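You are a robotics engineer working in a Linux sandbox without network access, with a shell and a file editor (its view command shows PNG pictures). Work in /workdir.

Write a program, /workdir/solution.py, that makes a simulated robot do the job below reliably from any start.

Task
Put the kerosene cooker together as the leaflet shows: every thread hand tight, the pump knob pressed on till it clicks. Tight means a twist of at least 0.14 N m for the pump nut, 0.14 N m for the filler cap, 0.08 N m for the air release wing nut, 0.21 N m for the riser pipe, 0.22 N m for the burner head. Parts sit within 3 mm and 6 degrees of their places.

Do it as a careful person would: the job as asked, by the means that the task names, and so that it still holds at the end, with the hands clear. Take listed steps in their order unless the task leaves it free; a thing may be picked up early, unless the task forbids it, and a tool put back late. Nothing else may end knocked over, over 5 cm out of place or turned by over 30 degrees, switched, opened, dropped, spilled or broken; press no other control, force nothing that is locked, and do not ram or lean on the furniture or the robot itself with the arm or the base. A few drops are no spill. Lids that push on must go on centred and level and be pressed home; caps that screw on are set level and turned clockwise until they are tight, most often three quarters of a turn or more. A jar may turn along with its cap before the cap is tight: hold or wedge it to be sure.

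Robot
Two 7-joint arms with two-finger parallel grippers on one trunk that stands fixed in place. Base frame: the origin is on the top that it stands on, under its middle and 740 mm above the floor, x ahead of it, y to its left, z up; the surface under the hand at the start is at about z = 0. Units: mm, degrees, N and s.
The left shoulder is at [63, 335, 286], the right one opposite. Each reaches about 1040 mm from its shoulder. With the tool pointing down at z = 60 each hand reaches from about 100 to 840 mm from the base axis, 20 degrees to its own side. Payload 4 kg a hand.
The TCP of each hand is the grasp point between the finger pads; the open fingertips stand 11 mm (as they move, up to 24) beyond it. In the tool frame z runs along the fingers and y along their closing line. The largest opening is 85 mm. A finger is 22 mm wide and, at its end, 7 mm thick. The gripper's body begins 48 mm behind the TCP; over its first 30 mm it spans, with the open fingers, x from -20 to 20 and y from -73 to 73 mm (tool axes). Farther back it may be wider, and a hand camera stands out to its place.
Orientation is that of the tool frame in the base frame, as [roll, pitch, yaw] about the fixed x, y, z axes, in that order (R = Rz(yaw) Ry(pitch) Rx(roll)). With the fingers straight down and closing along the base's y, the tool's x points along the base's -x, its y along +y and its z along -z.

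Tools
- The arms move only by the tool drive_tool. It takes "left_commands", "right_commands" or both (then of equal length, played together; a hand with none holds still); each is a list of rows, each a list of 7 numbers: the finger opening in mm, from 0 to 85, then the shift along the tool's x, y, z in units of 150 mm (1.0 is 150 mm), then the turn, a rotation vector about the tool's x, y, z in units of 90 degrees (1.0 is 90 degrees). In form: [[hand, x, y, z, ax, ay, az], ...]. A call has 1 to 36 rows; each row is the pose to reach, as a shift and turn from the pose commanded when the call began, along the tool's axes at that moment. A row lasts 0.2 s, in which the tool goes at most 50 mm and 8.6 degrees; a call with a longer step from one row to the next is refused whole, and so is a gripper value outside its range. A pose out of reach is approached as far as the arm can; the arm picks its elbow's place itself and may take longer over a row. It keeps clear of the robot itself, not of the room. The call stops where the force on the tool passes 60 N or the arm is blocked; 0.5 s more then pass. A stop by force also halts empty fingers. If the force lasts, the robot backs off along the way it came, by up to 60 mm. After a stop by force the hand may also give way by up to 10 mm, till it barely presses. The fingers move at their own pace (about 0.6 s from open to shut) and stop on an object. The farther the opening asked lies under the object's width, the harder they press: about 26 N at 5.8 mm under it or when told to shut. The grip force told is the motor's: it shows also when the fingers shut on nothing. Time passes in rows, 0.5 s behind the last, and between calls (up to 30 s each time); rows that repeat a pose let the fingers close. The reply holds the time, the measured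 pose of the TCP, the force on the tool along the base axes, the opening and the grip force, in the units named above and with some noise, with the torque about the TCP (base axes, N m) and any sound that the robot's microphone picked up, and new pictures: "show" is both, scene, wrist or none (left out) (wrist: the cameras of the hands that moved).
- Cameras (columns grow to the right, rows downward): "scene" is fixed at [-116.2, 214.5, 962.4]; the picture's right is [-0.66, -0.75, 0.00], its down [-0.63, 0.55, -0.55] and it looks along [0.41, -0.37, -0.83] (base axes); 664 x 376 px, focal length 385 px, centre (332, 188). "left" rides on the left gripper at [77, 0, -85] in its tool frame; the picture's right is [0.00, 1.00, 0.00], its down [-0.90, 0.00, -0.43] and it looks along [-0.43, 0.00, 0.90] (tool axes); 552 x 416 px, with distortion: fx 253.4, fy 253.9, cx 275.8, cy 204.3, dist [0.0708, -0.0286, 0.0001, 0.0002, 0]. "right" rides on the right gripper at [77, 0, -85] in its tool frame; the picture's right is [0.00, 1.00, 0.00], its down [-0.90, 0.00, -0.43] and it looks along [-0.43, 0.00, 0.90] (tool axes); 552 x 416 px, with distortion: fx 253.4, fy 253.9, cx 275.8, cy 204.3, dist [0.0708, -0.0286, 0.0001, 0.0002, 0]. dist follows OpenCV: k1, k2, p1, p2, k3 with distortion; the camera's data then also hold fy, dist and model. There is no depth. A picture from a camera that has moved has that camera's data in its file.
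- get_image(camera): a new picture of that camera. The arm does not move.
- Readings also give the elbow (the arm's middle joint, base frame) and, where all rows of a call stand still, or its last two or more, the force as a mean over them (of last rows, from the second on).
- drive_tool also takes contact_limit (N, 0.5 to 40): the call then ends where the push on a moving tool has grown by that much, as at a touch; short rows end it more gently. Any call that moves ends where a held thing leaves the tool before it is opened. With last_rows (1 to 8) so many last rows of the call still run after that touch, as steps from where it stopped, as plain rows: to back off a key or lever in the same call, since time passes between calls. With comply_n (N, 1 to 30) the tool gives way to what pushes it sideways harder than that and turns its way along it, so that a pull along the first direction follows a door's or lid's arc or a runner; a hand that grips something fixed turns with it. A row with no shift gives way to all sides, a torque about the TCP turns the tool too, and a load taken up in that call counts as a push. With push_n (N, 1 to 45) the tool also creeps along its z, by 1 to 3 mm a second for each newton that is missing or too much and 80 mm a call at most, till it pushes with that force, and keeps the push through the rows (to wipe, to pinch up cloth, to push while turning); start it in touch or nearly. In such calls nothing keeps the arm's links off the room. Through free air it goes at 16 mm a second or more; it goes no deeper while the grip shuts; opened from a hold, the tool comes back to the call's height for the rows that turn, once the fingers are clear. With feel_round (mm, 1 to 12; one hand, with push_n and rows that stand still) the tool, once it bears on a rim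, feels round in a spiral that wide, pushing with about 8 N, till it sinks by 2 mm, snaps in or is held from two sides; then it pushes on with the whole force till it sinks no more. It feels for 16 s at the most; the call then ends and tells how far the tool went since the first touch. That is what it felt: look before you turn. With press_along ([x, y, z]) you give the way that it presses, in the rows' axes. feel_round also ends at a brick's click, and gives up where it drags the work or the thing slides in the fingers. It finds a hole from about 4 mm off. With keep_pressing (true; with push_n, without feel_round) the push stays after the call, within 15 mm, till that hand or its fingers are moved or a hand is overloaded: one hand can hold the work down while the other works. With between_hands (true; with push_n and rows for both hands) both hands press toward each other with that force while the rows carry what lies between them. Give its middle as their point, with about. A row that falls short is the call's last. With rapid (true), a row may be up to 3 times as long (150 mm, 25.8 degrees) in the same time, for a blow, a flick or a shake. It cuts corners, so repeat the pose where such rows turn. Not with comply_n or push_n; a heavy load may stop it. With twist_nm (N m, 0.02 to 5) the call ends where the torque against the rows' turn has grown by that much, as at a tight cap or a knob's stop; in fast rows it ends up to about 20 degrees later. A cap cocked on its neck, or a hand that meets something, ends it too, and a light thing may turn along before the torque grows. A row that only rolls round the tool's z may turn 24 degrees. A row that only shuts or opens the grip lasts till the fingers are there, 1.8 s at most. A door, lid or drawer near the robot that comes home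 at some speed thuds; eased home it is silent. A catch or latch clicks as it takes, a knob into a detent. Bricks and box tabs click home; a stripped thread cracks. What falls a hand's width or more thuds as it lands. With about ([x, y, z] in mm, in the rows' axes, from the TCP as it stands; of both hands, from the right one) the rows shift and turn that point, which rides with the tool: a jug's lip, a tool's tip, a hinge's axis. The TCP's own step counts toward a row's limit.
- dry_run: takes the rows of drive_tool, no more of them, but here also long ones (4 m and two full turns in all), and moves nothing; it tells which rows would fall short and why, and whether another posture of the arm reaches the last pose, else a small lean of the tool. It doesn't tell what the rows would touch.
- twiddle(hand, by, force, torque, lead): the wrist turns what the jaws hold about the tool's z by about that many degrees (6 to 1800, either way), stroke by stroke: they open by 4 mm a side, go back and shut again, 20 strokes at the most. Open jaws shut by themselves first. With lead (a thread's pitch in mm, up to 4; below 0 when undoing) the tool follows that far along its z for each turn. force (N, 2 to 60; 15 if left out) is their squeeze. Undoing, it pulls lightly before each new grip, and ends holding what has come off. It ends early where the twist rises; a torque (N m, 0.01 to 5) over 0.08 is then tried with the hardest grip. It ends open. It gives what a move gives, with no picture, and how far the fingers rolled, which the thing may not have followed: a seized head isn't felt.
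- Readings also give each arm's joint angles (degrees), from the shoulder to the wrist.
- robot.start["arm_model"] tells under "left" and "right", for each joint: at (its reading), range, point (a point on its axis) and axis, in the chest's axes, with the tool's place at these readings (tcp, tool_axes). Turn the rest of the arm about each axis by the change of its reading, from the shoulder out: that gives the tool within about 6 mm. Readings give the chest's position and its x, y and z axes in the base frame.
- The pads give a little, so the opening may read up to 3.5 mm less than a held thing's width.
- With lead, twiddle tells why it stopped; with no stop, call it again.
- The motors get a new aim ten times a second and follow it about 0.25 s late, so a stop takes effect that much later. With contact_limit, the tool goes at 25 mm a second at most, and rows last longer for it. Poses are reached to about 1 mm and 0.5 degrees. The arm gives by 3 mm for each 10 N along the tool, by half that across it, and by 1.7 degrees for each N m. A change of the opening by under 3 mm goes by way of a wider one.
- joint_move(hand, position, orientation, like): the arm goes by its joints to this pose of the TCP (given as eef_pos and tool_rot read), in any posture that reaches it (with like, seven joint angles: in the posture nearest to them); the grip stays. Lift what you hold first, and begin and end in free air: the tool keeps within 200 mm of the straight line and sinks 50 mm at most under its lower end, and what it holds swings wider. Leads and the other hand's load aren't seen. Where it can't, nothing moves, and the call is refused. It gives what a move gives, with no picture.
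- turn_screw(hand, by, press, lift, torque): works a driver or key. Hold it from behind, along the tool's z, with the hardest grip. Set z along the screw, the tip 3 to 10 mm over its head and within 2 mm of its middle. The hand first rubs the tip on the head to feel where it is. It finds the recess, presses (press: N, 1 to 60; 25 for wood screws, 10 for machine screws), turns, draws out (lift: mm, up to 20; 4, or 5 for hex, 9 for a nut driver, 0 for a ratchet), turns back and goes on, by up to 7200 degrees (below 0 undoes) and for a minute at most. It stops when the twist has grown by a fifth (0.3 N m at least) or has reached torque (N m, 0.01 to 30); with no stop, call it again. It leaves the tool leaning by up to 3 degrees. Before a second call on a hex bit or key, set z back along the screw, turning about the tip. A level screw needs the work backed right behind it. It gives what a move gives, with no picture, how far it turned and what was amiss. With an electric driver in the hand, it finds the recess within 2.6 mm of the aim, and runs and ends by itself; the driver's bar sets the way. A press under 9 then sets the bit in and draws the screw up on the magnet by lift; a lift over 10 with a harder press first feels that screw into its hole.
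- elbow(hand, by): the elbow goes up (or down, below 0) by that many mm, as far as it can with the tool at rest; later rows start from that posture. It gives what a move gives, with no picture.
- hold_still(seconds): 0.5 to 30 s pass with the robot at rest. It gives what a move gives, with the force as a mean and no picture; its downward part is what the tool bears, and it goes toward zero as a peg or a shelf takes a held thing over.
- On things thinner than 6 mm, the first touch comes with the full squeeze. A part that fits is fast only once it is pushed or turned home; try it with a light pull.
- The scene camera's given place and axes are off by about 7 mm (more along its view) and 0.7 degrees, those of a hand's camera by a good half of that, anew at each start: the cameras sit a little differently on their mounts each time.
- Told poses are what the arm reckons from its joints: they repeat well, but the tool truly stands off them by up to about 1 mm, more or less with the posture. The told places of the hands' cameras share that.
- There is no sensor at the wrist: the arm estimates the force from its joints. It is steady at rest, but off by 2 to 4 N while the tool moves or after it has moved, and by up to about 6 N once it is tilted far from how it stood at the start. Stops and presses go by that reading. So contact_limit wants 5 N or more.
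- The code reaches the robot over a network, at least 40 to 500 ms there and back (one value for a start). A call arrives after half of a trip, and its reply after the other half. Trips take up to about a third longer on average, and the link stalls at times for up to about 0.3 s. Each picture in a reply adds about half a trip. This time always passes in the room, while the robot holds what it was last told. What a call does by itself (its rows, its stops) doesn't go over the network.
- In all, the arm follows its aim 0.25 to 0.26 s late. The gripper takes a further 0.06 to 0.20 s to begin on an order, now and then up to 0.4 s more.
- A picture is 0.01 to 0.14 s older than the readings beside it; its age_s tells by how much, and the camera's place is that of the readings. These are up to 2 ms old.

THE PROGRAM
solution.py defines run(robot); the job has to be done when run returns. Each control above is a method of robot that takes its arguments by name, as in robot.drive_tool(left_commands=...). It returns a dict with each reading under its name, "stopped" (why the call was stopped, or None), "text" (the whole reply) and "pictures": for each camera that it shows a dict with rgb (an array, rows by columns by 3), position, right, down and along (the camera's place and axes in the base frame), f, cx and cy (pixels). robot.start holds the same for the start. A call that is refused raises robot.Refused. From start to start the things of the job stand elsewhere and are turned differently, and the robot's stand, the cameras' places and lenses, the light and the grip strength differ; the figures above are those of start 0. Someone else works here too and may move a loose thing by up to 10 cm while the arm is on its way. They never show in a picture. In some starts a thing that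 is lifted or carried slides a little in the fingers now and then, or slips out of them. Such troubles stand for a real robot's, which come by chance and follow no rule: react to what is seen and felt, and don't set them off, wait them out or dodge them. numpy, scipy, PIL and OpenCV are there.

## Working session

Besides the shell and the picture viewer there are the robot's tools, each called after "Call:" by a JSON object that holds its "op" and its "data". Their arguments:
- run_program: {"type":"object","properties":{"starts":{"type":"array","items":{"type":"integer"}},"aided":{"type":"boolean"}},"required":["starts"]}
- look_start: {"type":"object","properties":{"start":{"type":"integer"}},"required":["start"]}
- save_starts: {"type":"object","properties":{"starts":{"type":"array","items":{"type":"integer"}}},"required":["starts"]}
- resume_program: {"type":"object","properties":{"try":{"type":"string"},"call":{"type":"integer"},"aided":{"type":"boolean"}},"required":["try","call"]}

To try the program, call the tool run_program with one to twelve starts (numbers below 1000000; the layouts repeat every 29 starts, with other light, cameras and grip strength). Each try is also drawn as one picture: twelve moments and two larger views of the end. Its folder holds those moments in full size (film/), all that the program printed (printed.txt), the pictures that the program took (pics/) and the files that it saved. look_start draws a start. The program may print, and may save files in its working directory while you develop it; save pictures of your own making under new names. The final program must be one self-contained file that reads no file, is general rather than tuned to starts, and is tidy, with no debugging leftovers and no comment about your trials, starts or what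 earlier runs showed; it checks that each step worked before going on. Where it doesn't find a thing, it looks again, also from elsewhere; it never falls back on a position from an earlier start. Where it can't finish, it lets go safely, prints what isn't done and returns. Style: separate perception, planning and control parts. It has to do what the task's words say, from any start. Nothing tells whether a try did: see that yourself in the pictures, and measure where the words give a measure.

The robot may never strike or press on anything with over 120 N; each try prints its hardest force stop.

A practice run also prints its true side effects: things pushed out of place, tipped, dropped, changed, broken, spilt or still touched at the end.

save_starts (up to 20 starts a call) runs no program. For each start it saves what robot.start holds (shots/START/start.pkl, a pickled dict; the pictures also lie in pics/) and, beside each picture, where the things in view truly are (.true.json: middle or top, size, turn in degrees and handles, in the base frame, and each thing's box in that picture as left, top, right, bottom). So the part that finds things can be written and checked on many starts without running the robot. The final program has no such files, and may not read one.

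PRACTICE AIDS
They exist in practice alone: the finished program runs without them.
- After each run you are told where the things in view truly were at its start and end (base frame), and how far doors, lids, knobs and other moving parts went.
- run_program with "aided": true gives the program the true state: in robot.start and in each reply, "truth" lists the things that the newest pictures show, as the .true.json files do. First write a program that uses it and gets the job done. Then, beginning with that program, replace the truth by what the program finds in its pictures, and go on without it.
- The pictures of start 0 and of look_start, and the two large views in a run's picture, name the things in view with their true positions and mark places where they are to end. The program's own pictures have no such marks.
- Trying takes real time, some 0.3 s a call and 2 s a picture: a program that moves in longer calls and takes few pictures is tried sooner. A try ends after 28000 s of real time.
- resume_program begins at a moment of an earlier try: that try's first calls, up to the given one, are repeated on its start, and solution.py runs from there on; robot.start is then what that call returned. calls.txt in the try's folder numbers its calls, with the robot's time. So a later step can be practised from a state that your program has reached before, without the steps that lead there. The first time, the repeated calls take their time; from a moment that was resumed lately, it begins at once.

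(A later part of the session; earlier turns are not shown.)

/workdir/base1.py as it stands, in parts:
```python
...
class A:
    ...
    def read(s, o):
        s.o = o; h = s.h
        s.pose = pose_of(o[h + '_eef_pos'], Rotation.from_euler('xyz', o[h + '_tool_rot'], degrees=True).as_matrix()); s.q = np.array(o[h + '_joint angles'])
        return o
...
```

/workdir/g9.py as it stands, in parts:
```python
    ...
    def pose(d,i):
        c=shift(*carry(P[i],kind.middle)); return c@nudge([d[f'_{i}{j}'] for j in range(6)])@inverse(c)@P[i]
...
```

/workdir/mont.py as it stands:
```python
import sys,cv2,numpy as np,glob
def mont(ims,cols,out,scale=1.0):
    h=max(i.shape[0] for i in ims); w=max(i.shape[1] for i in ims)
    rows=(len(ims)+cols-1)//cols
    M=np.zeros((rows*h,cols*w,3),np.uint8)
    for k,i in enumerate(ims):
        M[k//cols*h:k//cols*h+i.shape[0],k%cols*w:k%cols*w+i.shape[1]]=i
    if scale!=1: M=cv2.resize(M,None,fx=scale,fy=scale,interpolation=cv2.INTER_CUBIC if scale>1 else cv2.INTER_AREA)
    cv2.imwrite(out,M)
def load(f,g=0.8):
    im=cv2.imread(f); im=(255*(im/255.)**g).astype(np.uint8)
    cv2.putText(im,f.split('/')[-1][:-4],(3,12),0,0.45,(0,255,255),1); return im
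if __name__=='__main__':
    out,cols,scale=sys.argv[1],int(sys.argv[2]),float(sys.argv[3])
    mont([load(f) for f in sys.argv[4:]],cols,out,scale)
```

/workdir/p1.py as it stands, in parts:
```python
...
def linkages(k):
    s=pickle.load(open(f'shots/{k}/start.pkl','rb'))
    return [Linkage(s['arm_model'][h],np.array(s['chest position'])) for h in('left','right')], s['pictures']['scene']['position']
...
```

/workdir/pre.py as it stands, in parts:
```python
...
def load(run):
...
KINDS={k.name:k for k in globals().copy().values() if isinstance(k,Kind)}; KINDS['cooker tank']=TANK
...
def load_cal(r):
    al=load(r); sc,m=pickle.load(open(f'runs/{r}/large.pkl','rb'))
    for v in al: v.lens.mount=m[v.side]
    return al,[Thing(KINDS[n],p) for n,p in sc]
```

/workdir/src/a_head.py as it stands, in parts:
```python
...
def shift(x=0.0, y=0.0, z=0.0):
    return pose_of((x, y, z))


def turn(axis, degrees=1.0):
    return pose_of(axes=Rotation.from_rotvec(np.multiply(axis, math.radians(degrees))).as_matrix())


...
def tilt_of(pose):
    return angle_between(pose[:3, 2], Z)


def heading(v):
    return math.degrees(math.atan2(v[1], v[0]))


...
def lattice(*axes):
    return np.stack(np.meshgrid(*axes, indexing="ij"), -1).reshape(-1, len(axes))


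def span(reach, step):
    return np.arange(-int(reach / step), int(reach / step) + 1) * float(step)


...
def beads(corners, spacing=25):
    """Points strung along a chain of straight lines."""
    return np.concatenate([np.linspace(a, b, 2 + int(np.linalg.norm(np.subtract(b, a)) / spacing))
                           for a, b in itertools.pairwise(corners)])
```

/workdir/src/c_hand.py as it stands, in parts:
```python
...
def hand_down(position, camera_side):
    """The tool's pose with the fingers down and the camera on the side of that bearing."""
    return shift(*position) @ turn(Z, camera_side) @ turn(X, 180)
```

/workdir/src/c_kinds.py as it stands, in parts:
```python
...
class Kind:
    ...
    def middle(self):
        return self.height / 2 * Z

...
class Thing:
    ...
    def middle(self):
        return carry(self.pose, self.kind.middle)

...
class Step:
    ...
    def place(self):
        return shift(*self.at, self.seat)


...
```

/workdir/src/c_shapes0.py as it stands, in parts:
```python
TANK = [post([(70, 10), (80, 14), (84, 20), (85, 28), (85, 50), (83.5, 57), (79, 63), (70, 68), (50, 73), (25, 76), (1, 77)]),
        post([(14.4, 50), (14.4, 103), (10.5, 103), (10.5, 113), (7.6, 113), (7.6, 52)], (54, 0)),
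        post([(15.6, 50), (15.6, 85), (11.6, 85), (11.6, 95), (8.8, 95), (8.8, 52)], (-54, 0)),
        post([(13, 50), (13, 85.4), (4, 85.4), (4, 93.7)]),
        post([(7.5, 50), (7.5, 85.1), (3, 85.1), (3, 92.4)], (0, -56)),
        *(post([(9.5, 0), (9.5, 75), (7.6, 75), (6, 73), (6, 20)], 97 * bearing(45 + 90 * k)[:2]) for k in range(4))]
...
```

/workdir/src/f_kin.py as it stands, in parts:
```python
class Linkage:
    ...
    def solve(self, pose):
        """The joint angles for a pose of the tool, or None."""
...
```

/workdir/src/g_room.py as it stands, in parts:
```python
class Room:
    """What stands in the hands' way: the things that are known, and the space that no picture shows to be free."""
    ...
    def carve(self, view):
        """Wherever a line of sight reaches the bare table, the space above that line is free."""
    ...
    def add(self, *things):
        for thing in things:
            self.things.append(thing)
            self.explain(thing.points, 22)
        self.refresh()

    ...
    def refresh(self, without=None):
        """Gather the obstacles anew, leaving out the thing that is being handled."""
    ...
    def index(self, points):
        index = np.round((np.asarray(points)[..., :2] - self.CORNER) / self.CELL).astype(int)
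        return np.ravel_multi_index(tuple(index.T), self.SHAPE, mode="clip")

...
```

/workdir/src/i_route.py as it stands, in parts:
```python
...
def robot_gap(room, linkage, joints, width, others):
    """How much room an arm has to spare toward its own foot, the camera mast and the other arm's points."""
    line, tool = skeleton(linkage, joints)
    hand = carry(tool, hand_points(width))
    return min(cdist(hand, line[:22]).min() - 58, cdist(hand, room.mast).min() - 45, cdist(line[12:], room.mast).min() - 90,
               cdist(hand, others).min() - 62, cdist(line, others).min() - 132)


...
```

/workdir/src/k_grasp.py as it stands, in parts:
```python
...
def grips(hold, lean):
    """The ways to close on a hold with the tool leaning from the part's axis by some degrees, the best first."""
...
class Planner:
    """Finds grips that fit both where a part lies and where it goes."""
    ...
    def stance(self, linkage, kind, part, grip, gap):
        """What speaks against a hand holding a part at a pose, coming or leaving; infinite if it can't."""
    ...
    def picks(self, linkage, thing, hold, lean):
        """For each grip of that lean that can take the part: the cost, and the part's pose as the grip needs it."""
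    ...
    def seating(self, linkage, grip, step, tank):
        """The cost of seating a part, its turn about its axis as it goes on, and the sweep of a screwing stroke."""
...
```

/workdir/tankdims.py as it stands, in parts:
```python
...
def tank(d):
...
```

```bash
cd /workdir/src; cat k_grasp.py h_arm.py; cd ..; cat c1.py pre.py p1.py
```

```text
LEANS = (0, -8, 8, -16, 16, -25, 25, -35, 35, -42, 42, -50, 50, -58, 58)
PICK_GAP, SEAT_GAP = 15.0, 7.0      # by how much the open fingers clear a part, on the table and on the cooker
STAND_OFFS = (120, 95, 70)          # how far from a part the hand stops to look at it


@dataclass(frozen=True, eq=False)
class Grip:
    hold: Hold
    pose: np.ndarray    # of the tool, in the part's frame
    merit: float        # the share of the hold that the pads cover well


@lru_cache(maxsize=None)
def grips(hold, lean):
    """The ways to close on a hold with the tool leaning from the part's axis by some degrees, the best first."""
    axes = turn(Y, lean) @ turn(X, 180)
    across, along = axes[:3, 0], axes[:3, 2]
    ends = lattice(span(14, 2), [0], hold.floor + 11 * abs(across[2]) + np.arange(hold.high - hold.floor))
    band = np.linspace(hold.low, hold.high, 13)[:, None] * Z - ends[:, None]
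    sideways, depth = band @ across, -band @ along
    cover = np.clip((11 - np.abs(sideways)) / 5, 0, 1) * np.clip(depth / 2.5, 0, 1) * (depth < 36)
    merits = cover.mean(1) - 0.01 * np.abs(sideways.mean(1)) - 0.001 * depth.mean(1)
    frame = turn(Z, hold.frame[0]) @ shift(hold.frame[1])
    return [Grip(hold, frame @ shift(*ends[k] - fingertip(hold.width) * along) @ axes, merits[k])
            for k in np.argsort(-merits) if merits[k] > 0.2]


def squared_up(pose):
    """The same pose of a round part, turned about its axis so that its y is level."""
    up = pose[2, :3]
    return pose @ turn(Z, heading(up)) if math.hypot(up[0], up[1]) > 0.01 else pose


def turned_like(kind, pose, like):
    """The same pose of a part, turned about its axis to be as near as it can to another."""
    spin = heading(pose[:3, :3].T @ like[:3, 0])
    return pose @ turn(Z, spin - wrapped(spin, kind.period) if kind.period else spin)


@dataclass
class Plan:
    """How an arm takes a part and where it brings it: to its seat, or to a spot on the table for a better grip."""
    cost: float
    linkage: Linkage
    grip: Grip
    part: np.ndarray            # the pose of the part, turned about its axis as the grip needs it
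    spot: np.ndarray = None     # its pose on the table, if it doesn't go to its seat


class Planner:
    """Finds grips that fit both where a part lies and where it goes."""

    def __init__(self, room, linkages):
        self.room, self.linkages = room, linkages

    def stand_off(self, linkage, tool):
        return next(filter(None, (posture(linkage, tool @ shift(z=-back)) for back in STAND_OFFS)), None)

    def stance(self, linkage, kind, part, grip, gap):
        """What speaks against a hand holding a part at a pose, coming or leaving; infinite if it can't."""
        room, tool, width = self.room, part @ grip.pose, min(85.0, grip.hold.width + gap)
        hand, here = carry(tool, hand_points(width)), posture(linkage, tool)
        back = here and self.stand_off(linkage, tool)
        if not back or hand[:, 2].min() < 0.5 or hand[hand_points(width)[:, 2] < -20, 2].min() < 8:
            return math.inf
        other = next(other for other in self.linkages if other is not linkage)
        spare = min(robot_gap(room, linkage, end.joints, width, beads([other.foot, other.shoulder + 60 * Z])) for end in (here, back))
        clear = math.inf
        for pose, opening in ((tool, width), (tool, grip.hold.width), (tool @ shift(z=-50), width)):
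            clear = min(clear, room.clearance(pose, opening)) if min(clear, spare) > 0.5 else 0
        if clear <= 0.5:
            return math.inf
        needed = room.height_around(part[:3, 3], kind.radius + 100) + 25 - carry(part, kind.hull)[:, 2].min()
        top = raised(linkage, tool, max(needed, 60))
        short = max(needed, 60) - (top.pose[2, 3] - tool[2, 3] if top else 0)
        return (3 / (1 + clear) + max(0.0, 1 - spare / 25) + 0.1 * room.trespass(np.concatenate([hand, carry(back.pose, hand_points(width))]))
                + short / 25 + (STAND_OFFS[0] - np.linalg.norm((back.pose - tool)[:3, 3])) / 50
                + abs(here.joints[6]) / 300 + 0.2 * (abs(here.joints[5]) < 15))

    def picks(self, linkage, thing, hold, lean):
        """For each grip of that lean that can take the part: the cost, and the part's pose as the grip needs it."""
        kind, ways, best = thing.kind, grips(hold, lean), {}
        tips = np.array([carry(grip.pose, np.concatenate([pad.corners for pad in pads(hold.width)])) for grip in ways]).reshape(-1, 3)
        for spin in np.arange(0, 360, kind.period or 15) if ways else ():
            part = (thing.pose if kind.period else squared_up(thing.pose)) @ turn(Z, spin)
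            points = carry(part, tips)
            fits = (points[:, 2] - floor_under(points, self.room.things)).reshape(len(ways), -1).min(1) > 0.9
            if fits.any():
                grip = ways[np.argmax(fits)]
                cost = self.stance(linkage, kind, part, grip, PICK_GAP) + 3 * (1 - grip.merit)
                cost += abs((part @ grip.pose)[2, 1]) + max(0.0, tilt_of(part @ grip.pose @ turn(X, 180)) - 35) / 20
                if cost < best.get(grip, (math.inf,))[0]:
                    best[grip] = cost, part
        return best

    def seating(self, linkage, grip, step, tank):
        """The cost of seating a part, its turn about its axis as it goes on, and the sweep of a screwing stroke."""
        kind, pitch = step.kind, 10 if step.thread else step.kind.period or 15
        seat = tank @ step.place @ shift(z=1 if step.thread else 2.5)
        gap = SEAT_GAP if grip.hold.is_round or not step.thread else 2 * kind.hull[:, 0].max() + SEAT_GAP - grip.hold.width
        costs = np.array([self.stance(linkage, kind, seat @ turn(Z, spin), grip, gap) for spin in np.arange(0, 360, pitch)])
        if not step.thread:
            return costs.min(), pitch * np.argmin(costs), 0
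        best = math.inf, 0, 0
        for sweep in range(40, 241, pitch) if grip.hold.is_round else (kind.period,):
            worst = np.max([np.roll(costs, k) for k in range(sweep // pitch + 1)], axis=0) + 100 / sweep
            best = min(best, (worst.min(), pitch * np.argmin(worst), sweep))
        return best

    def spots(self, linkage, thing, finishers):
        """Open places on the table that this arm reaches with ease, and so does one that can seat the part."""
        cells = self.room.cells
        awkward = [np.maximum(0, np.abs(np.linalg.norm(cells - arm.foot[:2], axis=1) - 440) - 130) for arm in (linkage, *finishers)]
        room = self.room.elbow_room()
        worth = np.minimum(room, 60 + thing.kind.radius) - awkward[0] - np.min(awkward[1:], axis=0) - 0.02 * cdist(cells, [thing.middle[:2]])[:, 0]
        worth[room < thing.kind.hull[:, :2].max() + 12] = -math.inf
        for _ in range(3):
            if worth.max() > -50:
                spot = cells[np.argmax(worth)]
                worth[np.linalg.norm(cells - spot, axis=1) < 90] = -math.inf
                yield spot

    def staging(self, linkage, grip, thing, spots):
        """The cost of setting a part down, upright or nearer to that than it was, and its pose there."""
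        kind, best = thing.kind, (math.inf, None)
        for tilt in [0] + [side * rest for rest in kind.rests if 80 < rest < tilt_of(thing.pose) - 45 for side in (1, -1)]:
            if tilt_of(turn(Y, tilt) @ grip.pose @ turn(X, 180)) < 60:
                for rank, spot in enumerate(spots):
                    for spin in range(0, 360, 30):
                        part = settled(kind, shift(*spot) @ turn(Z, spin) @ turn(Y, tilt) @ shift(*-kind.middle), self.room.things)
                        cost = self.stance(linkage, kind, part, grip, SEAT_GAP) + abs(tilt) / 30 + 0.2 * rank
                        cost += max(0.0, tilt_of(part @ grip.pose @ turn(X, 180)) - 35) / 20
                        best = (cost, part) if cost < best[0] else best
        return best

    def choose(self, thing, step, tank, may_stage, last_used):
        """The best plan for a part, or None."""
        self.room.refresh(without=thing)
        seating = lru_cache(maxsize=None)(lambda linkage, grip: self.seating(linkage, grip, step, tank)[0])
        plain = grips(thing.kind.holds[0], 0)[0]
        may_stage &= 0 in thing.kind.rests and thing.kind is not WASHER

        @lru_cache(maxsize=None)
        def spots(linkage):
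            finishers = [arm for arm in self.linkages if seating(arm, plain) < math.inf]
            return list(self.spots(linkage, thing, finishers or self.linkages))

        best = Plan(math.inf, None, None, None)
        for lean, hold, linkage in itertools.product(LEANS, thing.kind.holds, self.linkages):
            direct = abs(lean) / (2.5 if step.thread else 6 if may_stage else 12) + 0.5 * (linkage is not last_used)
            staged = 5 + abs(lean) / 40 if may_stage else math.inf
            if min(direct, staged) + 0.6 < best.cost:
                for grip, (cost, part) in self.picks(linkage, thing, hold, lean).items():
                    if cost + direct < best.cost:
                        best = min(best, Plan(cost + direct + seating(linkage, grip), linkage, grip, part), key=lambda plan: plan.cost)
                    if cost + staged < best.cost:
                        extra, spot = self.staging(linkage, grip, thing, spots(linkage))
                        best = min(best, Plan(cost + staged + extra, linkage, grip, part, spot), key=lambda plan: plan.cost)
        self.room.refresh()
        return best if best.cost < math.inf else None


class Setback(Exception):
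    """A step didn't work out as planned."""


class Arm:
    """One arm with its hand and camera; `aim` is the pose that the tool was last told to take."""

    def __init__(self, robot, side):
        self.robot, self.side = robot, side
        self.linkage = Linkage(robot.start["arm_model"][side], np.array(robot.start["chest position"]))
        self.foot = self.linkage.shoulder * [1, 1, 0]
        self.note(robot.start)
        self.aim, self.opening = self.pose, min(85.0, self.width)
        self.told_mount = inverse(self.pose) @ camera_pose(robot.start["pictures"][side])
        self.lens = Lens(self.told_mount)

    def note(self, reply):
        read = {key[len(self.side) + 1:]: value for key, value in reply.items() if key.startswith(self.side)}
        self.pose = pose_of(read["eef_pos"], Rotation.from_euler("xyz", read["tool_rot"], degrees=True).as_matrix())
        self.joints, self.width = np.array(read["joint angles"]), read["width"]
        self.force, self.torque = np.array(read["ft_force"]), np.array(read["wrist_torque"])
        self.fell_short = any("out of reach" in key for key in read)
        self.reply = reply

    def call(self, control, **arguments):
        try:
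            self.note(getattr(self.robot, control)(**arguments))
        except self.robot.Refused as refusal:
            raise Setback(f"the {self.side} arm refused a move ({refusal})") from None
        return self.reply["stopped"]

    def swing(self, joints, pose):
        """Go to a posture by the joints."""
        angles = Rotation.from_matrix(pose[:3, :3]).as_euler("xyz", degrees=True)
        stopped = self.call("joint_move", hand=self.side, position=pose[:3, 3].tolist(),
                            orientation=angles.tolist(), like=joints.tolist())
        self.aim = self.pose if stopped else pose
        if stopped:
            raise Setback(f"the {self.side} arm was stopped on its way ({stopped})")

    def drive(self, poses, **options):
        """Lead the tool through the poses, a row each; tell why it stopped early, if it did."""
        for first in range(0, len(poses), 36):
            steps = [inverse(self.aim) @ pose for pose in poses[first:first + 36]]
            rows = [[float(v) for v in (self.opening, *step[:3, 3] / 150, *rotation_vector(step) / 90)] for step in steps]
            stopped = self.call("drive_tool", **{self.side + "_commands": rows}, **options)
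            self.aim = self.pose if stopped or self.fell_short else self.aim @ steps[-1]
            if self.fell_short and np.linalg.norm((self.pose - poses[first + len(steps) - 1])[:3, 3]) > 3 and not stopped:
                raise Setback(f"the {self.side} arm fell short of its aim")
            if stopped:
                return stopped
        return None

    def glide(self, pose, pace=35, **options):
        """Go to a pose along a straight line, at most `pace` millimetres a row."""
        change = inverse(self.aim) @ pose
        way, twist = change[:3, 3], rotation_vector(change)
        rolls_only = np.abs([*way, *twist[:2]]).max() < 1e-6
        count = max(1, math.ceil(np.linalg.norm(way) / pace), math.ceil(np.linalg.norm(twist) / (23 if rolls_only else 8)))
        return self.drive([self.aim @ shift(*way * k / count) @ turn(twist, k / count) for k in range(1, count + 1)], **options)

    def grip(self, opening):
        self.opening = min(85.0, opening)
        self.drive([self.aim])

    def look(self):
        self.drive([self.aim], show="wrist")
        picture = self.reply["pictures"][self.side]
        tool = pose_of(self.pose[:3, 3], camera_pose(picture)[:3, :3] @ self.told_mount[:3, :3].T)
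        return View(picture, self.lens, tool, self.width)


import pickle
LOGF = open('log.txt', 'w'); SHOTS = []
def log(*a): print(*a, file=LOGF, flush=True)
np.set_printoptions(precision=2, suppress=True, linewidth=200)
def run(robot):
    try: job(robot)
    finally:
        for s in SHOTS: s['picture'] = {**s['picture'], 'rgb': cv2.imencode('.png', np.asarray(s['picture']['rgb']))[1]}
        pickle.dump(SHOTS, open('shots.pkl', 'wb'))
def job(robot):
    arms = [Arm(robot, h) for h in ('left', 'right')]
    room = Room(robot.start['pictures']['scene']['position'])
    known = {t['name']: t for t in robot.start['truth']}
    ALL = list(robot.start['truth'])
    def look(a, tag):
        v = a.look()
        SHOTS.append(dict(tag=tag, side=a.side, picture=a.reply['pictures'][a.side], tool=v.tool, width=a.width, mount=a.lens.mount, truth=a.reply.get('truth')))
        for t in a.reply.get('truth') or []:
            known[t['name']] = t
            if not any(u['name'] == t['name'] and u['centre'] == t['centre'] for u in ALL): ALL.append(t)
        return v
    other = lambda a: arms[a is arms[0]]
    line = lambda a: skeleton(a.linkage, a.joints)[0]
    def go(a, goal):
        route, tight = plan_route(room, a.linkage, a.joints, goal, 85, np.zeros((0, 3)), line(other(a)))
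        t0 = a.reply['time_s']
        if tight > 20: log('too tight', a.side, goal[:3, 3], tight); return False
        for j in route: a.swing(j, goal if j is route[-1] else a.linkage.bones(j)[1])
        log('go', a.side, goal[:3, 3], len(route), round(tight, 1), a.reply['time_s'], a.joints.round()); return True
    def free(a, pose, others, margin=10):
        pts = carry(pose, hand_points(85))
        return a.linkage.solve(pose) is not None and room.trespass(pts - margin * Z) == 0 and room.clearance(pose, 85) > 15 and robot_gap(room, a.linkage, a.linkage.solve(pose), 85, others) > 10
    views = []
    for a in arms:
        way = -np.sign(a.joints[6] * a.linkage.signs[6]); vs = []
        for w in (85, 45, 12):
            if vs: a.opening = w; a.glide(a.aim @ turn(Z, 60 * way))
            vs.append(look(a, 'first'))
        a.grip(85)
        f = calibrate_on_pads(vs); log('pads', f.support, a.joints)
        for s in SHOTS:
            if s['side'] == a.side: s['mount'] = a.lens.mount
        for v in vs: v.mask_fingers()
        a.lens.learn_table(vs)
        for v in vs: room.carve(v)
        views += vs
    tank = np.array(known['cooker tank']['centre'])
    def park(a):
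        sg = 1 if a.side == 'left' else -1
        for b in range(45, -31, -15):
            g = hand_down(a.foot + 320 * bearing(b * sg) + CRUISE * Z, b * sg)
            if free(a, g, line(other(a))):
                if flat_distance(g[:, 3], a.pose[:, 3]) > 30: go(a, g)
                return
    foot = lambda a: beads([a.foot, a.foot + 600 * Z])
    def visit(a, g, tag):
        if not free(a, g, foot(other(a))): return None
        try:
            if not free(a, g, line(other(a))) or not go(a, g):
                park(other(a))
                if not free(a, g, line(other(a))) or not go(a, g): return None
        except Setback as e: log('SETBACK', e); return None
        v = look(a, tag).mask_fingers(); room.carve(v); return v
    cover = Coverage(room, arms, views)
    for k in range(16):
        room.refresh(); v = None
        for gain, a, g in cover.ranked(tank, 600):
            if gain < 12: break
            v = visit(a, g, 'survey')
            if v: log('gain', gain); break
        if not v: break
        cover.add(v)
    class T: pass
    def add(pts):
        t = T(); t.points = pts; room.things.append(t); room.explain(pts, 30)
    for t in [t for t in ALL if t['name'] in NAMES.values() or t['name'] in ('rod holder', 'parts board')]:
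        if t['name'] == 'parts board': P = shift(*t['centre'][:2]) @ turn(Z, t['yaw']); add(carry(P, Plate(rectangle(-150, 150, 0, 8), -150, 150).skin(8)[0])); continue
        lo, hi = t['foot_top_z']; r = t['size'][0] / 2 + (12 if t['name'] == 'cooker tank' else 0)
        if t['name'] == 'rod holder': add(carry(shift(*t['centre'][:2]) @ turn(Z, t['yaw']), Plate(rectangle(-130, 130, 0, 40), -28, 28).skin(6)[0])); continue
        add(post([(r if t['tilt'] < 30 else 33, lo), (r if t['tilt'] < 30 else 33, hi)], t['centre'][:2]).skin(5)[0])
    b = known.get('fibre washer')
    if b and 'parts board' not in known: room.explain(carry(shift(*b['centre'][:2]) @ turn(Z, b['yaw']) @ shift(88, 111), lattice(span(135, 10), span(150, 10), [0])), 30)
    for a in arms: room.explain(a.foot[None], 90)
    room.refresh()
    for a in arms:
        az = heading(tank - a.foot)
        for roll in (-120, 0, 120): visit(a, hand_down([*tank[:2], 175], az + roll), 'tank')
    rng = np.random.RandomState(int(abs(tank[0] * 7 + tank[1])))
    names = [n for n in known if n in NAMES.values() and n not in ('cooker tank',)]
    chosen = [n for n in names if known[n]['tilt'] > 3] + list(rng.choice(names, 3, replace=False))
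    for n in dict.fromkeys(chosen):
        t = known[n]; p = np.array(t['centre']); top = t['foot_top_z'][1]
        a = min(arms, key=lambda a: abs(flat_distance(p, a.foot) - 420)); az = heading(p - a.foot); last = None
        for roll in ((-120, 0, 120) if t['tilt'] > 3 else (rng.uniform(-120, 120),)):
            for out in (0, 40, 80):
                if visit(a, hand_down(p * [1, 1, 0] + out * bearing(az) + (top + 100) * Z, az + roll), 'close ' + n): last = a.aim; break
        if last is not None:
            for z in (30, 60):
                low = shift(z=z - 100) @ last
                if free(a, low, line(other(a)), 0):
                    try: a.glide(low); look(a, 'near ' + n); a.glide(last)
                    except Setback as e: log('SETBACK', e)
                    break
for _f in ['a_head','b_shapes','c_hand','c_kinds','d_view','e_calib','e_find','f_kin','g_room','h_arm','i_route','j_survey','k_grasp']: exec(open(f'src/{_f}.py').read())
exec(open('dev.py').read())
np.set_printoptions(precision=2,suppress=True,linewidth=170)
def load(run):
    S=pickle.load(open(f'runs/{run}/shots.pkl','rb')); lenses={}; out=[]
    for s in S:
        p=dict(s['picture'])
        if p['rgb'].ndim<3: p['rgb']=cv2.imdecode(p['rgb'],1)
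        lens=lenses.setdefault(s['side'],Lens(s['mount']))
        v=View(p,lens,s['tool'],s['width']).mask_fingers(); v.tag=s['tag']; v.side=s['side']; v.truth=s['truth']; out.append(v)
    for h,l in lenses.items(): l.learn_table([v for v in out if v.side==h and v.tag=='first'] or [v for v in out if v.side==h])
    return out
def show_map(a,shape=Room.SHAPE,top=320):
    im=cv2.applyColorMap(np.clip(a.reshape(shape)/top*255,0,255).astype(np.uint8),cv2.COLORMAP_TURBO)
    return cv2.resize(im[::-1,::-1],None,fx=2,fy=2,interpolation=cv2.INTER_NEAREST)

KINDS={k.name:k for k in globals().copy().values() if isinstance(k,Kind)}; KINDS['cooker tank']=TANK
def truths(vs):
    T={}
    for v in vs:
        for t in v.truth or []:
            if t['name'] in KINDS: T[(t['name'],tuple(t['centre']))]=t
    return list(T.values())
def verdict(th,T):
    if th is None: return 'NONE'
    c=[t for t in T if KINDS[t['name']] is th.kind]
    if not c: return f'{th.kind.name[:9]} q{th.quality:.2f} ?'
    t=min(c,key=lambda t:flat_distance(t['centre'],th.middle)); d=np.linalg.norm(th.middle-t['centre']); dt=tilt_of(th.pose)-t['tilt']
    dy=wrapped(heading(th.pose[:3,0])-t['yaw']+(90 if th.kind is BOARD else 0),th.kind.period) if th.kind.period else 0
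    return f"{th.kind.name[-9:]} q{th.quality:.2f} d{d:.0f}"+(f' TILT{tilt_of(th.pose):.0f}/{t["tilt"]}' if t['tilt'] or abs(dt)>3 else '')+(f' yaw{dy:.0f}' if abs(dy)>1.5 else '')
def load_cal(r):
    al=load(r); sc,m=pickle.load(open(f'runs/{r}/large.pkl','rb'))
    for v in al: v.lens.mount=m[v.side]
    return al,[Thing(KINDS[n],p) for n,p in sc]
exec(open('pre.py').read())
def linkages(k):
    s=pickle.load(open(f'shots/{k}/start.pkl','rb'))
    return [Linkage(s['arm_model'][h],np.array(s['chest position'])) for h in('left','right')], s['pictures']['scene']['position']
def play(room,L,tank,things):
    pl=Planner(room,L); last=None; out=[]
    for step in STEPS:
        t0=time.time(); c=[t for t in things if t.kind is step.kind]
        if not c: out.append(step.kind.name[-6:]+' -'); room.add(Thing(step.kind,tank.pose@step.place)); continue
        th=min(c,key=lambda t:flat_distance(t.middle,tank.middle)); things.remove(th); s=step.kind.name[-6:]; may=True
        for _ in range(4):
            p=pl.choose(th,step,tank.pose,may,last)
            if p is None: s+=' NONE'; break
            last=p.linkage; lean=tilt_of(p.grip.pose@turn(X,180))*np.sign(-p.grip.pose[0,2])
            s+=f" {'LR'[L.index(last)]}{p.cost:.1f}"+(f'^{lean:.0f}' if abs(lean)>1 else '')
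            if p.spot is None:
                if step.thread: room.refresh(without=th); s+=' w%d'%pl.seating(last,p.grip,step,tank.pose)[2]
                break
            room.remove(th); th=Thing(th.kind,p.spot); room.add(th); may=tilt_of(p.spot)>10; s+=f'>({p.spot[0,3]:.0f},{p.spot[1,3]:.0f},t{tilt_of(p.spot):.0f})'
        room.remove(th); room.add(Thing(step.kind,tank.pose@step.place))
        if time.time()-t0>8: s+=' %.0fs'%(time.time()-t0)
        out.append(s)
    return ' | '.join(out)
if __name__=='__main__':
  for k in sys.argv[1:]:
    r=f'016_start{k}'; al,_=load_cal(r); L,mast=linkages(k); room=Room(mast,[l.foot for l in L]); t0=time.time()
    for v in al:
        if v.tag in('first','survey','tank'): room.carve(v)
    del al
    things=[Thing(KINDS[n],p,q) for n,p,q in pickle.load(open(f'runs/{r}/all.pkl','rb'))]; room.add(*things)
    print(k,play(room,L,things[0],things),'%.0fs'%(time.time()-t0),flush=True)
```

```bash
cd /workdir; cat dev.py; cat > p2.py <<'EOF'
exec(open('p1.py').read().split("if __name__")[0])
def scene(k):
    r=f'016_start{k}'; al,_=load_cal(r); L,mast=linkages(k); room=Room(mast,[l.foot for l in L])
    for v in al:
        if v.tag in('first','survey','tank'): room.carve(v)
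    things=[Thing(KINDS[n],p,q) for n,p,q in pickle.load(open(f'runs/{r}/all.pkl','rb'))]; room.add(*things)
    return room,L,things
if __name__=='__main__':
    room,L,things=scene(sys.argv[1]); pl=Planner(room,L)
    for t in things: print(t.kind.name,t.middle.round(),round(tilt_of(t.pose)),round(heading(t.pose[:3,2])))
    th=[t for t in things if t.kind is KINDS[sys.argv[2]]][0]
    room.refresh(without=th)
    for lean in LEANS:
        for l in L:
            p=pl.picks(l,th,th.kind.holds[0],lean)
            print(lean,len(grips(th.kind.holds[0],lean)),[(round(g.merit,2),round(c,1),round(tilt_of(P@g.pose@turn(X,180)))) for g,(c,P) in p.items()])
EOF
python p2.py 0 "riser pipe"
```

```text
import glob,json,pickle,sys,time,os
from mont import mont
def L(f):
    j=json.load(open(f[:-4]+'.json')); j['rgb']=cv2.imread(f)[:,:,::-1].copy(); return j
def draw(view, bodies, centre=None, half=None, z=3, g=0.75, others=(), mask=False, text=None):
    im=(255*(np.clip(view.rgb[:,:,::-1],0,255)/255.)**g).astype(np.uint8)
    if mask: im[view.open==0,2]+=60
    if centre is None: u0=np.zeros(2); size=(im.shape[1]*z,im.shape[0]*z)
    else: u0=view.project(np.array(centre,float))-half; size=(2*half*z,2*half*z)
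    im=cv2.warpAffine(im,np.array([[z,0,-u0[0]*z],[0,z,-u0[1]*z]],float),(int(size[0]),int(size[1])),flags=cv2.INTER_CUBIC)
    for solids,pose in bodies:
        _,px,_=contour(view,solids,pose,others)
        for p in (px-u0)*z: cv2.circle(im,(int(p[0]*16),int(p[1]*16)),12 if z>1.5 else 6,(255,0,255),-1,cv2.LINE_AA,4)
    if text: cv2.putText(im,text,(3,12),0,0.45,(0,255,255),1)
    return im
def fit_dims(scene, D, slack, sigmas=(3,2,2,1.5,1.2,1,.8,.8,.8), spacing=2.0, quiet=()):
    """scene(dict)-> list of (view,solids,pose,others); slack: dict of free keys"""
    keys=list(slack); x0=np.array([D[k] for k in keys],float); s=np.array([slack[k] for k in keys],float); x=x0+1e-3*np.random.RandomState(0).rand(len(keys))
    def ev(x,steps=None):
        out=[];st=[]
        for i,(view,solids,pose,others) in enumerate(scene({**D,**dict(zip(keys,x))})):
            eye=carry(inverse(pose),view.eye)
            step=spacing*np.linalg.norm(eye)/view.focal[0] if steps is None else steps[i]; st.append(step)
            p,t,o=map(np.concatenate,zip(*(q.edges(eye,step) for q in solids)))
            out.append((view,solids,pose,others,p,t,o,view.project(carry(pose,p))))
        return out,st
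    for sg in sigmas:
        base,st=ev(x); K=[];N=[];M=[];Cl=[]
        for view,solids,pose,others,p,t,o,px in base:
            keep=view.shows(px)&~hidden(carry(pose,p+.25*o),view.eye,[(solids,pose),*others])
            n=unit(view.project(carry(pose,p+.1*t))-px)[:,::-1]*[1,-1]
            off,cl=nearest_edges(view,px[keep],n[keep],sg); K.append(keep);N.append(n[keep]);M.append(-off);Cl.append(cl)
        miss=np.concatenate(M); cl=np.concatenate(Cl); J=[]
        for e in np.eye(len(x)):
            o2,_=ev(x+1e-7*e,st)
            J.append(np.concatenate([((b[7][k]-a[7][k])*n).sum(1)/1e-7 if len(a[7])==len(b[7]) else np.zeros(k.sum()) for a,b,k,n in zip(base,o2,K,N)]))
        J=np.array(J).T
        for _ in range(4):
            w=cl/(1+(miss/(.6*sg))**2)**2
            H=J.T@(w[:,None]*J)+np.diag(s**-2.); d=-np.linalg.solve(H,J.T@(w*miss)+(x-x0)/s**2); x=x+d; miss=miss+J@d
    print('support %.2f'%np.mean(cl*np.exp(-.5*(miss/.8)**2)), {k:round(float(v),2) for k,v in zip(keys,x) if not k.startswith('_')})
    return {**D,**dict(zip(keys,x))}
tank [ 322. -141.   56.] 0 135
parts board [ 330. -425.    4.] 0 -150
rod holder [182. 143.  20.] 0 -22
pan support [403. 150.  11.] 0 -52
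pump plunger [197.  40.  46.] 1 -158
cooker leg [189.  90. 105.] 0 -143
cooker leg [182. 141. 105.] 1 -168
cooker leg [174. 193. 106.] 0 -130
cooker leg [166. 245. 105.] 0 -18
filler cap [ 455. -301.   16.] 0 -104
pump nut [ 353. -491.   15.] 0 -4
outer burner cap [ 218. -610.   14.] 0 -91
burner head [ 390. -597.   26.] 0 179
fibre washer [ 220. -337.   18.] 0 149
air release wing nut [ 235. -491.   22.] 0 -143
pump knob [ 312. -314.   20.] 0 -94
riser pipe [ 119. -510.   12.] 92 177
priming dish [ 483. -528.   13.] 23 0
inner burner cap [343. 406.  14.] 89 -130
0 60 []
0 60 []
-8 43 []
-8 43 []
8 43 []
8 43 []
-16 33 []
-16 33 []
16 33 []
16 33 []
-25 24 []
-25 24 []
25 24 []
25 24 []
-35 16 []
-35 16 []
35 16 []
35 16 []
-42 14 []
-42 14 []
42 14 []
42 14 []
-50 11 []
-50 11 []
50 11 []
50 11 []
-58 11 []
-58 11 []
58 11 []
58 11 []
```

```bash
cd /workdir; python - <<'EOF'
import re
s=open('src/k_grasp.py').read()
s=s.replace("LEANS = (0, -8, 8, -16, 16, -25, 25, -35, 35, -42, 42, -50, 50, -58, 58)","LEANS = (0, *(side * lean for lean in (8, 16, 25, 35, 42, 50, 58, 75, 90, 122, 130, 138, 145, 165) for side in (-1, 1)), 180)")
old=s[s.index("    ends = lattice(span(14, 2), [0], hold.floor"):s.index("    band = np.linspace")]
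new='''    if abs(lean) < 60:
        ends = lattice(span(14, 2), [0], hold.floor + 11 * abs(across[2]) + np.arange(hold.high - hold.floor))
    else:
        ends = lattice(span(14, 1), [0], np.arange(hold.low - 6, hold.high + 6))
        ends = ends[ends[:, 0] * np.sign(along[0]) + 11 * abs(across[0]) < hold.width / 2 - 1]
'''
s=s.replace(old,new)
open('src/k_grasp.py','w').write(s)
EOF
python - <<'EOF'
import json,glob
for k in (3,4,2,9):
    for f in sorted(glob.glob(f'/workdir/shots/{k}/pics/*scene*.true.json')):
        J=json.load(open(f)); 
        T=J if isinstance(J,list) else J.get('things',J)
        print(k,[ (t['name'],t['centre'],t.get('yaw'),t.get('tilt')) for t in T if t.get('tilt',0)>2 or 'tank' in t['name']])
EOF
```

```text
3 [('cooker tank', [151.0, -162.0, 57.0], -11.0, 0), ('inner burner cap', [277.0, -581.0, 13.0], 1.0, 90)]
4 [('cooker tank', [404.0, 20.0, 57.0], 166.0, 0), ('pump knob', [393.0, -511.0, 13.0], -37.0, 180)]
2 [('cooker tank', [343.0, -280.0, 57.0], -90.0, 0), ('outer burner cap', [150.0, -428.0, 18.0], -116.0, 12), ('riser pipe', [369.0, -717.0, 12.0], -164.0, 94)]
9 [('cooker tank', [414.0, -119.0, 57.0], -87.0, 0), ('burner head', [504.0, -311.0, 20.0], -86.0, 70)]
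```

```bash
cd /workdir; cat > p3.py <<'EOF'
exec(open('p1.py').read().split("if __name__")[0])
def tank_of(k):
    for f in sorted(glob.glob(f'shots/{k}/pics/*.true.json')):
        J=json.load(open(f)); T=J if isinstance(J,list) else J['things']
        for t in T:
            if t['name']=='cooker tank': return shift(*t['centre'][:2])@turn(Z,t['yaw'])
if __name__=='__main__':
  for k in (sys.argv[1:] or range(29)):
    L,mast=linkages(k); room=Room(mast,[l.foot for l in L]); room.ceiling[:]=0; tank=tank_of(k)
    if tank is None: print(k,'no tank'); continue
    room.add(Thing(TANK,tank)); pl=Planner(room,L); out=[]
    for step in STEPS:
        g=grips(step.kind.holds[0],0)[0]
        r=[pl.seating(l,g,step,tank) for l in L]
        out.append(step.kind.name[-4:]+' '+'/'.join('-' if c==math.inf else '%.1f'%c+(':%d'%w if w else '') for c,s,w in r))
        if len(sys.argv)>1 and step.kind is WING_NUT:
            for l in L: print([(s,round(pl.stance(l,WING_NUT,tank@step.place@turn(Z,s),g,28),1), None if l.solve(tank@step.place@turn(Z,s)@g.pose) is None else round(l.solve(tank@step.place@turn(Z,s)@g.pose)[6])) for s in range(0,360,10)])
        room.add(Thing(step.kind,tank@step.place))
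    print(k,tank[:2,3],' '.join(o for o in out if o.count('-')==2 or min(float(x.split(':')[0]) for x in o.split(' ')[-1].split('/') if x!='-')>2.2),flush=True)
EOF
python p3.py 3; time python p3.py
```

```text
[(0, np.float64(1.3), -71), (10, np.float64(1.3), -81), (20, np.float64(1.4), -91), (30, np.float64(1.4), -101), (40, np.float64(1.4), -111), (50, np.float64(1.5), -121), (60, np.float64(1.5), -131), (70, np.float64(1.5), -141), (80, np.float64(1.6), -151), (90, np.float64(1.6), -161), (100, inf, None), (110, inf, None), (120, inf, None), (130, np.float64(1.6), 159), (140, np.float64(1.6), 149), (150, np.float64(1.5), 139), (160, np.float64(1.5), 129), (170, np.float64(1.5), 119), (180, np.float64(1.4), 109), (190, np.float64(1.5), 99), (200, inf, 89), (210, inf, 79), (220, inf, 69), (230, inf, 59), (240, inf, 49), (250, inf, 39), (260, inf, 29), (270, inf, 19), (280, inf, 9), (290, inf, -1), (300, np.float64(1.3), -11), (310, np.float64(1.1), -21), (320, np.float64(1.2), -31), (330, np.float64(1.2), -41), (340, np.float64(1.2), -51), (350, np.float64(1.3), -61)]
[(0, inf, None), (10, inf, None), (20, inf, None), (30, inf, None), (40, inf, None), (50, inf, None), (60, inf, None), (70, inf, None), (80, inf, None), (90, inf, None), (100, inf, None), (110, inf, None), (120, inf, None), (130, inf, None), (140, inf, None), (150, inf, None), (160, inf, None), (170, inf, None), (180, inf, None), (190, inf, None), (200, inf, None), (210, inf, None), (220, inf, None), (230, inf, None), (240, inf, None), (250, inf, None), (260, inf, None), (270, inf, None), (280, inf, None), (290, inf, None), (300, inf, None), (310, inf, None), (320, inf, None), (330, inf, None), (340, inf, None), (350, inf, None)]
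3 [ 151. -162.]  nut -/-  leg -/-
0 [ 322. -141.] 
1 [ 348. -130.] 
2 [ 343. -280.] 
3 [ 151. -162.]  nut -/-  leg -/-
4 [404.  20.] 
5 [ 362. -261.] nger -/-  nut -/-  nut 2.3:240/- knob -/-  cap -/-  cap -/-  leg 4.3/-  leg -/-  leg -/-
6 [ 278. -135.]  leg 3.1/-
7 [ 380. -275.] 
8 [273. -93.] 
9 [ 414. -119.] 
10 [ 327. -436.] 
11 [ 369. -264.] 
12 [354. -50.] 
13 [ 243. -154.] 
14 [390. -60.] 
15 [ 399. -119.] 
16 [ 318. -112.] 
17 [321.   0.] 
18 [ 276. -455.]  cap -/- pipe -/2.5:80  leg -/-  leg -/-
19 [419. -35.] 
20 [398.  37.] 
21 [479.  94.] 
22 [ 363. -228.] 
23 [404. -16.] 
24 [338. 153.] 
25 [ 356. -442.] sher -/- nger -/-  nut -/-  cap -/-  nut -/- knob -/- pipe -/- dish -/- head -/-  cap -/-  cap -/-  leg -/-  leg -/-  leg -/-  leg -/- port -/-
26 [ 300. -151.] 
27 [375. -93.] 
28 [ 388. -308.] 
real	1m46.312s
user	1m46.356s
sys	0m0.096s
```

```bash
cd /workdir; cat > p4.py <<'EOF'
exec(open('p3.py').read().split("if __name__")[0])
for k in (0,3,5,18,25):
    L,mast=linkages(k); s=pickle.load(open(f'shots/{k}/start.pkl','rb')); tank=tank_of(k)
    print(k,mast,s['chest position'],[l.shoulder for l in L],[l.signs for l in L],L[1].upper,L[1].fore,L[1].hand, L[1].low,L[1].high)
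    room=Room(mast,[l.foot for l in L]); room.ceiling[:]=0; room.add(Thing(TANK,tank))
    for l,o in zip(L,L[::-1]):
        for z in (100,200,300,400):
            p=hand_down([*tank[:2,3],z],heading(tank[:3,3]-l.foot)); j=l.solve(p)
            print('  ',z,None if j is None else (j.round(),round(robot_gap(room,l,j,50,beads([o.foot,o.shoulder+60*Z])))))
EOF
python p4.py
```

```text
Traceback (most recent call last):
  File "/workdir/p4.py", line 1, in <module>
    exec(open('p3.py').read().split("if __name__")[0])
    ~~~~^^^^^^^^^^^^^^^^^^^^^^^^^^^^^^^^^^^^^^^^^^^^^^
  File "<string>", line 1
    exec(open('p1.py').read().split("
                                    ^
SyntaxError: unterminated string literal (detected at line 1)
```

```bash
cd /workdir; python - <<'EOF'
s=open('p1.py').read(); a=s.split("if __name__")[0]
b=open('p2.py').read(); b=b[b.index('def scene'):b.index("if __name__=='")]
c=open('p3.py').read(); c=c[c.index('def tank_of'):c.index("if __name__=='")]
open('plib.py','w').write(a+b+c)
for f in ('p2.py','p3.py','p4.py'):
    t=open(f).read().split('\n'); t[0]="exec(open('plib.py').read())"; open(f,'w').write('\n'.join(t))
EOF
python p4.py
```

```text
0 [-116.2  214.5  962.4] [0.1, -0.0, 285.9] [array([ 60.1, 330. , 285.9]), array([  60.1, -330. ,  285.9])] [array([-1.,  1.,  1.,  1.,  1.,  1.,  1.]), array([ 1.,  1., -1.,  1., -1.,  1., -1.])] 420.7513398671477 314.47294001233246 309.50001615508836 [-170. -121. -170.    7. -167. -113. -167.] [170. 121. 170. 140. 167. 113. 167.]
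   100 (array([61., 43.,  0., 84., -0., 54., -0.]), 122)
   200 (array([61., 36.,  0., 76., -0., 68., -0.]), 122)
   300 (array([61., 32.,  0., 63., -0., 84., -0.]), 122)
   400 (array([ 61.,  34.,   0.,  43.,  -0., 103.,  -0.]), 122)
   100 (array([ 36.,  22.,  -0., 126.,   0.,  32.,  -0.]), 151)
   200 (array([ 36.,  10.,  -0., 117.,   0.,  53.,  -0.]), 187)
   300 (array([ 36.,   3.,  -0., 105.,   0.,  72.,  -0.]), 203)
   400 (array([36.,  1., -0., 88.,  0., 91., -0.]), 207)
3 [ -559.  -1353.   1180.1] [0.3, -0.0, 285.7] [array([ 60.3, 330. , 285.7]), array([  60.3, -330. ,  285.7])] [array([-1.,  1.,  1.,  1.,  1.,  1.,  1.]), array([ 1.,  1., -1.,  1., -1.,  1., -1.])] 420.8047290608792 314.3944974073179 309.5020193795187 [-170. -121. -170.    7. -167. -113. -167.] [170. 121. 170. 140. 167. 113. 167.]
   100 (array([80., 39.,  0., 92.,  0., 49., -0.]), 40)
   200 (array([80., 31.,  0., 85.,  0., 64., -0.]), 40)
   300 (array([80., 27.,  0., 73.,  0., 81.,  0.]), 54)
   400 (array([80., 27.,  0., 54.,  0., 99.,  0.]), 91)
   100 None
   200 (array([ 62.,  -8.,  -0., 136.,   0.,  52.,  -0.]), 79)
   300 (array([ 62., -16.,  -0., 121.,   0.,  75.,  -0.]), 90)
   400 (array([ 62., -17.,  -0., 103.,   0.,  94.,  -0.]), 90)
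5 [   -5.  -1062.4   639.5] [-0.0, -0.0, 285.9] [array([ 60. , 330. , 285.9]), array([  60. , -330. ,  285.9])] [array([-1.,  1.,  1.,  1.,  1.,  1.,  1.]), array([ 1.,  1., -1.,  1., -1.,  1., -1.])] 420.80211501369615 314.3932092141941 309.5002746363886 [-170. -121. -170.    7. -167. -113. -167.] [170. 121. 170. 140. 167. 113. 167.]
   100 (array([63., 59.,  0., 47.,  0., 73., -0.]), 177)
   200 (array([63., 56.,  0., 36.,  0., 88., -0.]), 177)
   300 None
   400 None
   100 (array([ 13.,  21.,  -0., 128.,  -0.,  31.,   0.]), -28)
   200 (array([ 13.,   8.,  -0., 119.,  -0.,  52.,   0.]), -28)
   300 (array([ 13.,   1.,  -0., 107.,  -0.,  72.,   0.]), -28)
   400 (array([13., -1., -0., 90., -0., 91., -0.]), -28)
18 [ -178.5 -1236.8  1194.6] [-0.0, 0.1, 285.7] [array([ 60. , 330.1, 285.7]), array([  60. , -329.9,  285.7])] [array([-1.,  1.,  1.,  1.,  1.,  1.,  1.]), array([ 1.,  1., -1.,  1., -1.,  1., -1.])] 420.84366455965574 314.51112857894236 309.5002584813137 [-170. -121. -170.    7. -167. -113. -167.] [170. 121. 170. 140. 167. 113. 167.]
   100 None
   200 None
   300 None
   400 None
   100 (array([-30.,  15.,  -0., 139.,  -0.,  26.,   0.]), 36)
   200 (array([-30.,   1.,  -0., 128.,  -0.,  51.,  -0.]), 17)
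   300 (array([-30.,  -7.,  -0., 114.,  -0.,  73.,  -0.]), 6)
   400 (array([-30.,  -9.,  -0.,  97.,  -0.,  91.,  -0.]), 2)
25 [  -26.7 -1074.    845.4] [0.0, 0.1, 285.7] [array([ 60. , 330.1, 285.7]), array([  60. , -329.9,  285.7])] [array([-1.,  1.,  1.,  1.,  1.,  1.,  1.]), array([ 1.,  1., -1.,  1., -1.,  1., -1.])] 420.8374745670828 314.4892049021715 309.50016155084637 [-170. -121. -170.    7. -167. -113. -167.] [170. 121. 170. 140. 167. 113. 167.]
   100 None
   200 None
   300 None
   400 None
   100 (array([-21.,  21.,  -0., 127.,  -0.,  31.,   0.]), -11)
   200 (array([-21.,   9.,  -0., 118.,  -0.,  52.,   0.]), -15)
   300 (array([-21.,   2.,  -0., 106.,  -0.,  72.,   0.]), -20)
   400 (array([-21.,   0.,  -0.,  89.,  -0.,  91.,   0.]), -21)
```

```bash
cd /workdir; python - <<'EOF'
import pickle,numpy as np,cv2
ims=[]
for k in range(29):
    s=pickle.load(open(f'shots/{k}/start.pkl','rb')); p=s['pictures']['scene']
    print(k,np.round(p['position']),end='; ')
    if k in (3,5,18,25): ims.append(np.asarray(p['rgb'])[:,:,::-1])
h=min(i.shape[0] for i in ims); w=min(i.shape[1] for i in ims)
ims=[cv2.resize(i,(664,376)) for i in ims]
cv2.imwrite('tmp/m.png',np.vstack([np.hstack(ims[:2]),np.hstack(ims[2:])]))
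EOF
```

```text
0 [-116.  214.  962.]; 1 [ -328. -1087.   938.]; 2 [-316.  458. 1088.]; 3 [ -559. -1353.  1180.]; 4 [ -45. -927. 1143.]; 5 [   -5. -1062.   640.]; 6 [ -116. -1063.  1071.]; 7 [ -601. -1090.  1078.]; 8 [-92. 304. 993.]; 9 [-136. -770.  932.]; 10 [ -681. -1140.   909.]; 11 [ -507. -1243.  1389.]; 12 [ 186. -843.  623.]; 13 [-462. -986.  949.]; 14 [-129.  329.  940.]; 15 [-223.  471.  686.]; 16 [ -427. -1249.  1356.]; 17 [164. 778. 723.]; 18 [ -178. -1237.  1195.]; 19 [-211.  375.  879.]; 20 [ -51. -589.  844.]; 21 [851. 622. 926.]; 22 [-28. 350. 924.]; 23 [-152. -310. 1388.]; 24 [ 121.    6. 1114.]; 25 [  -27. -1074.   845.]; 26 [ -219. -1374.  1345.]; 27 [-266.  357.  780.]; 28 [-166.  268. 1260.]; 
```

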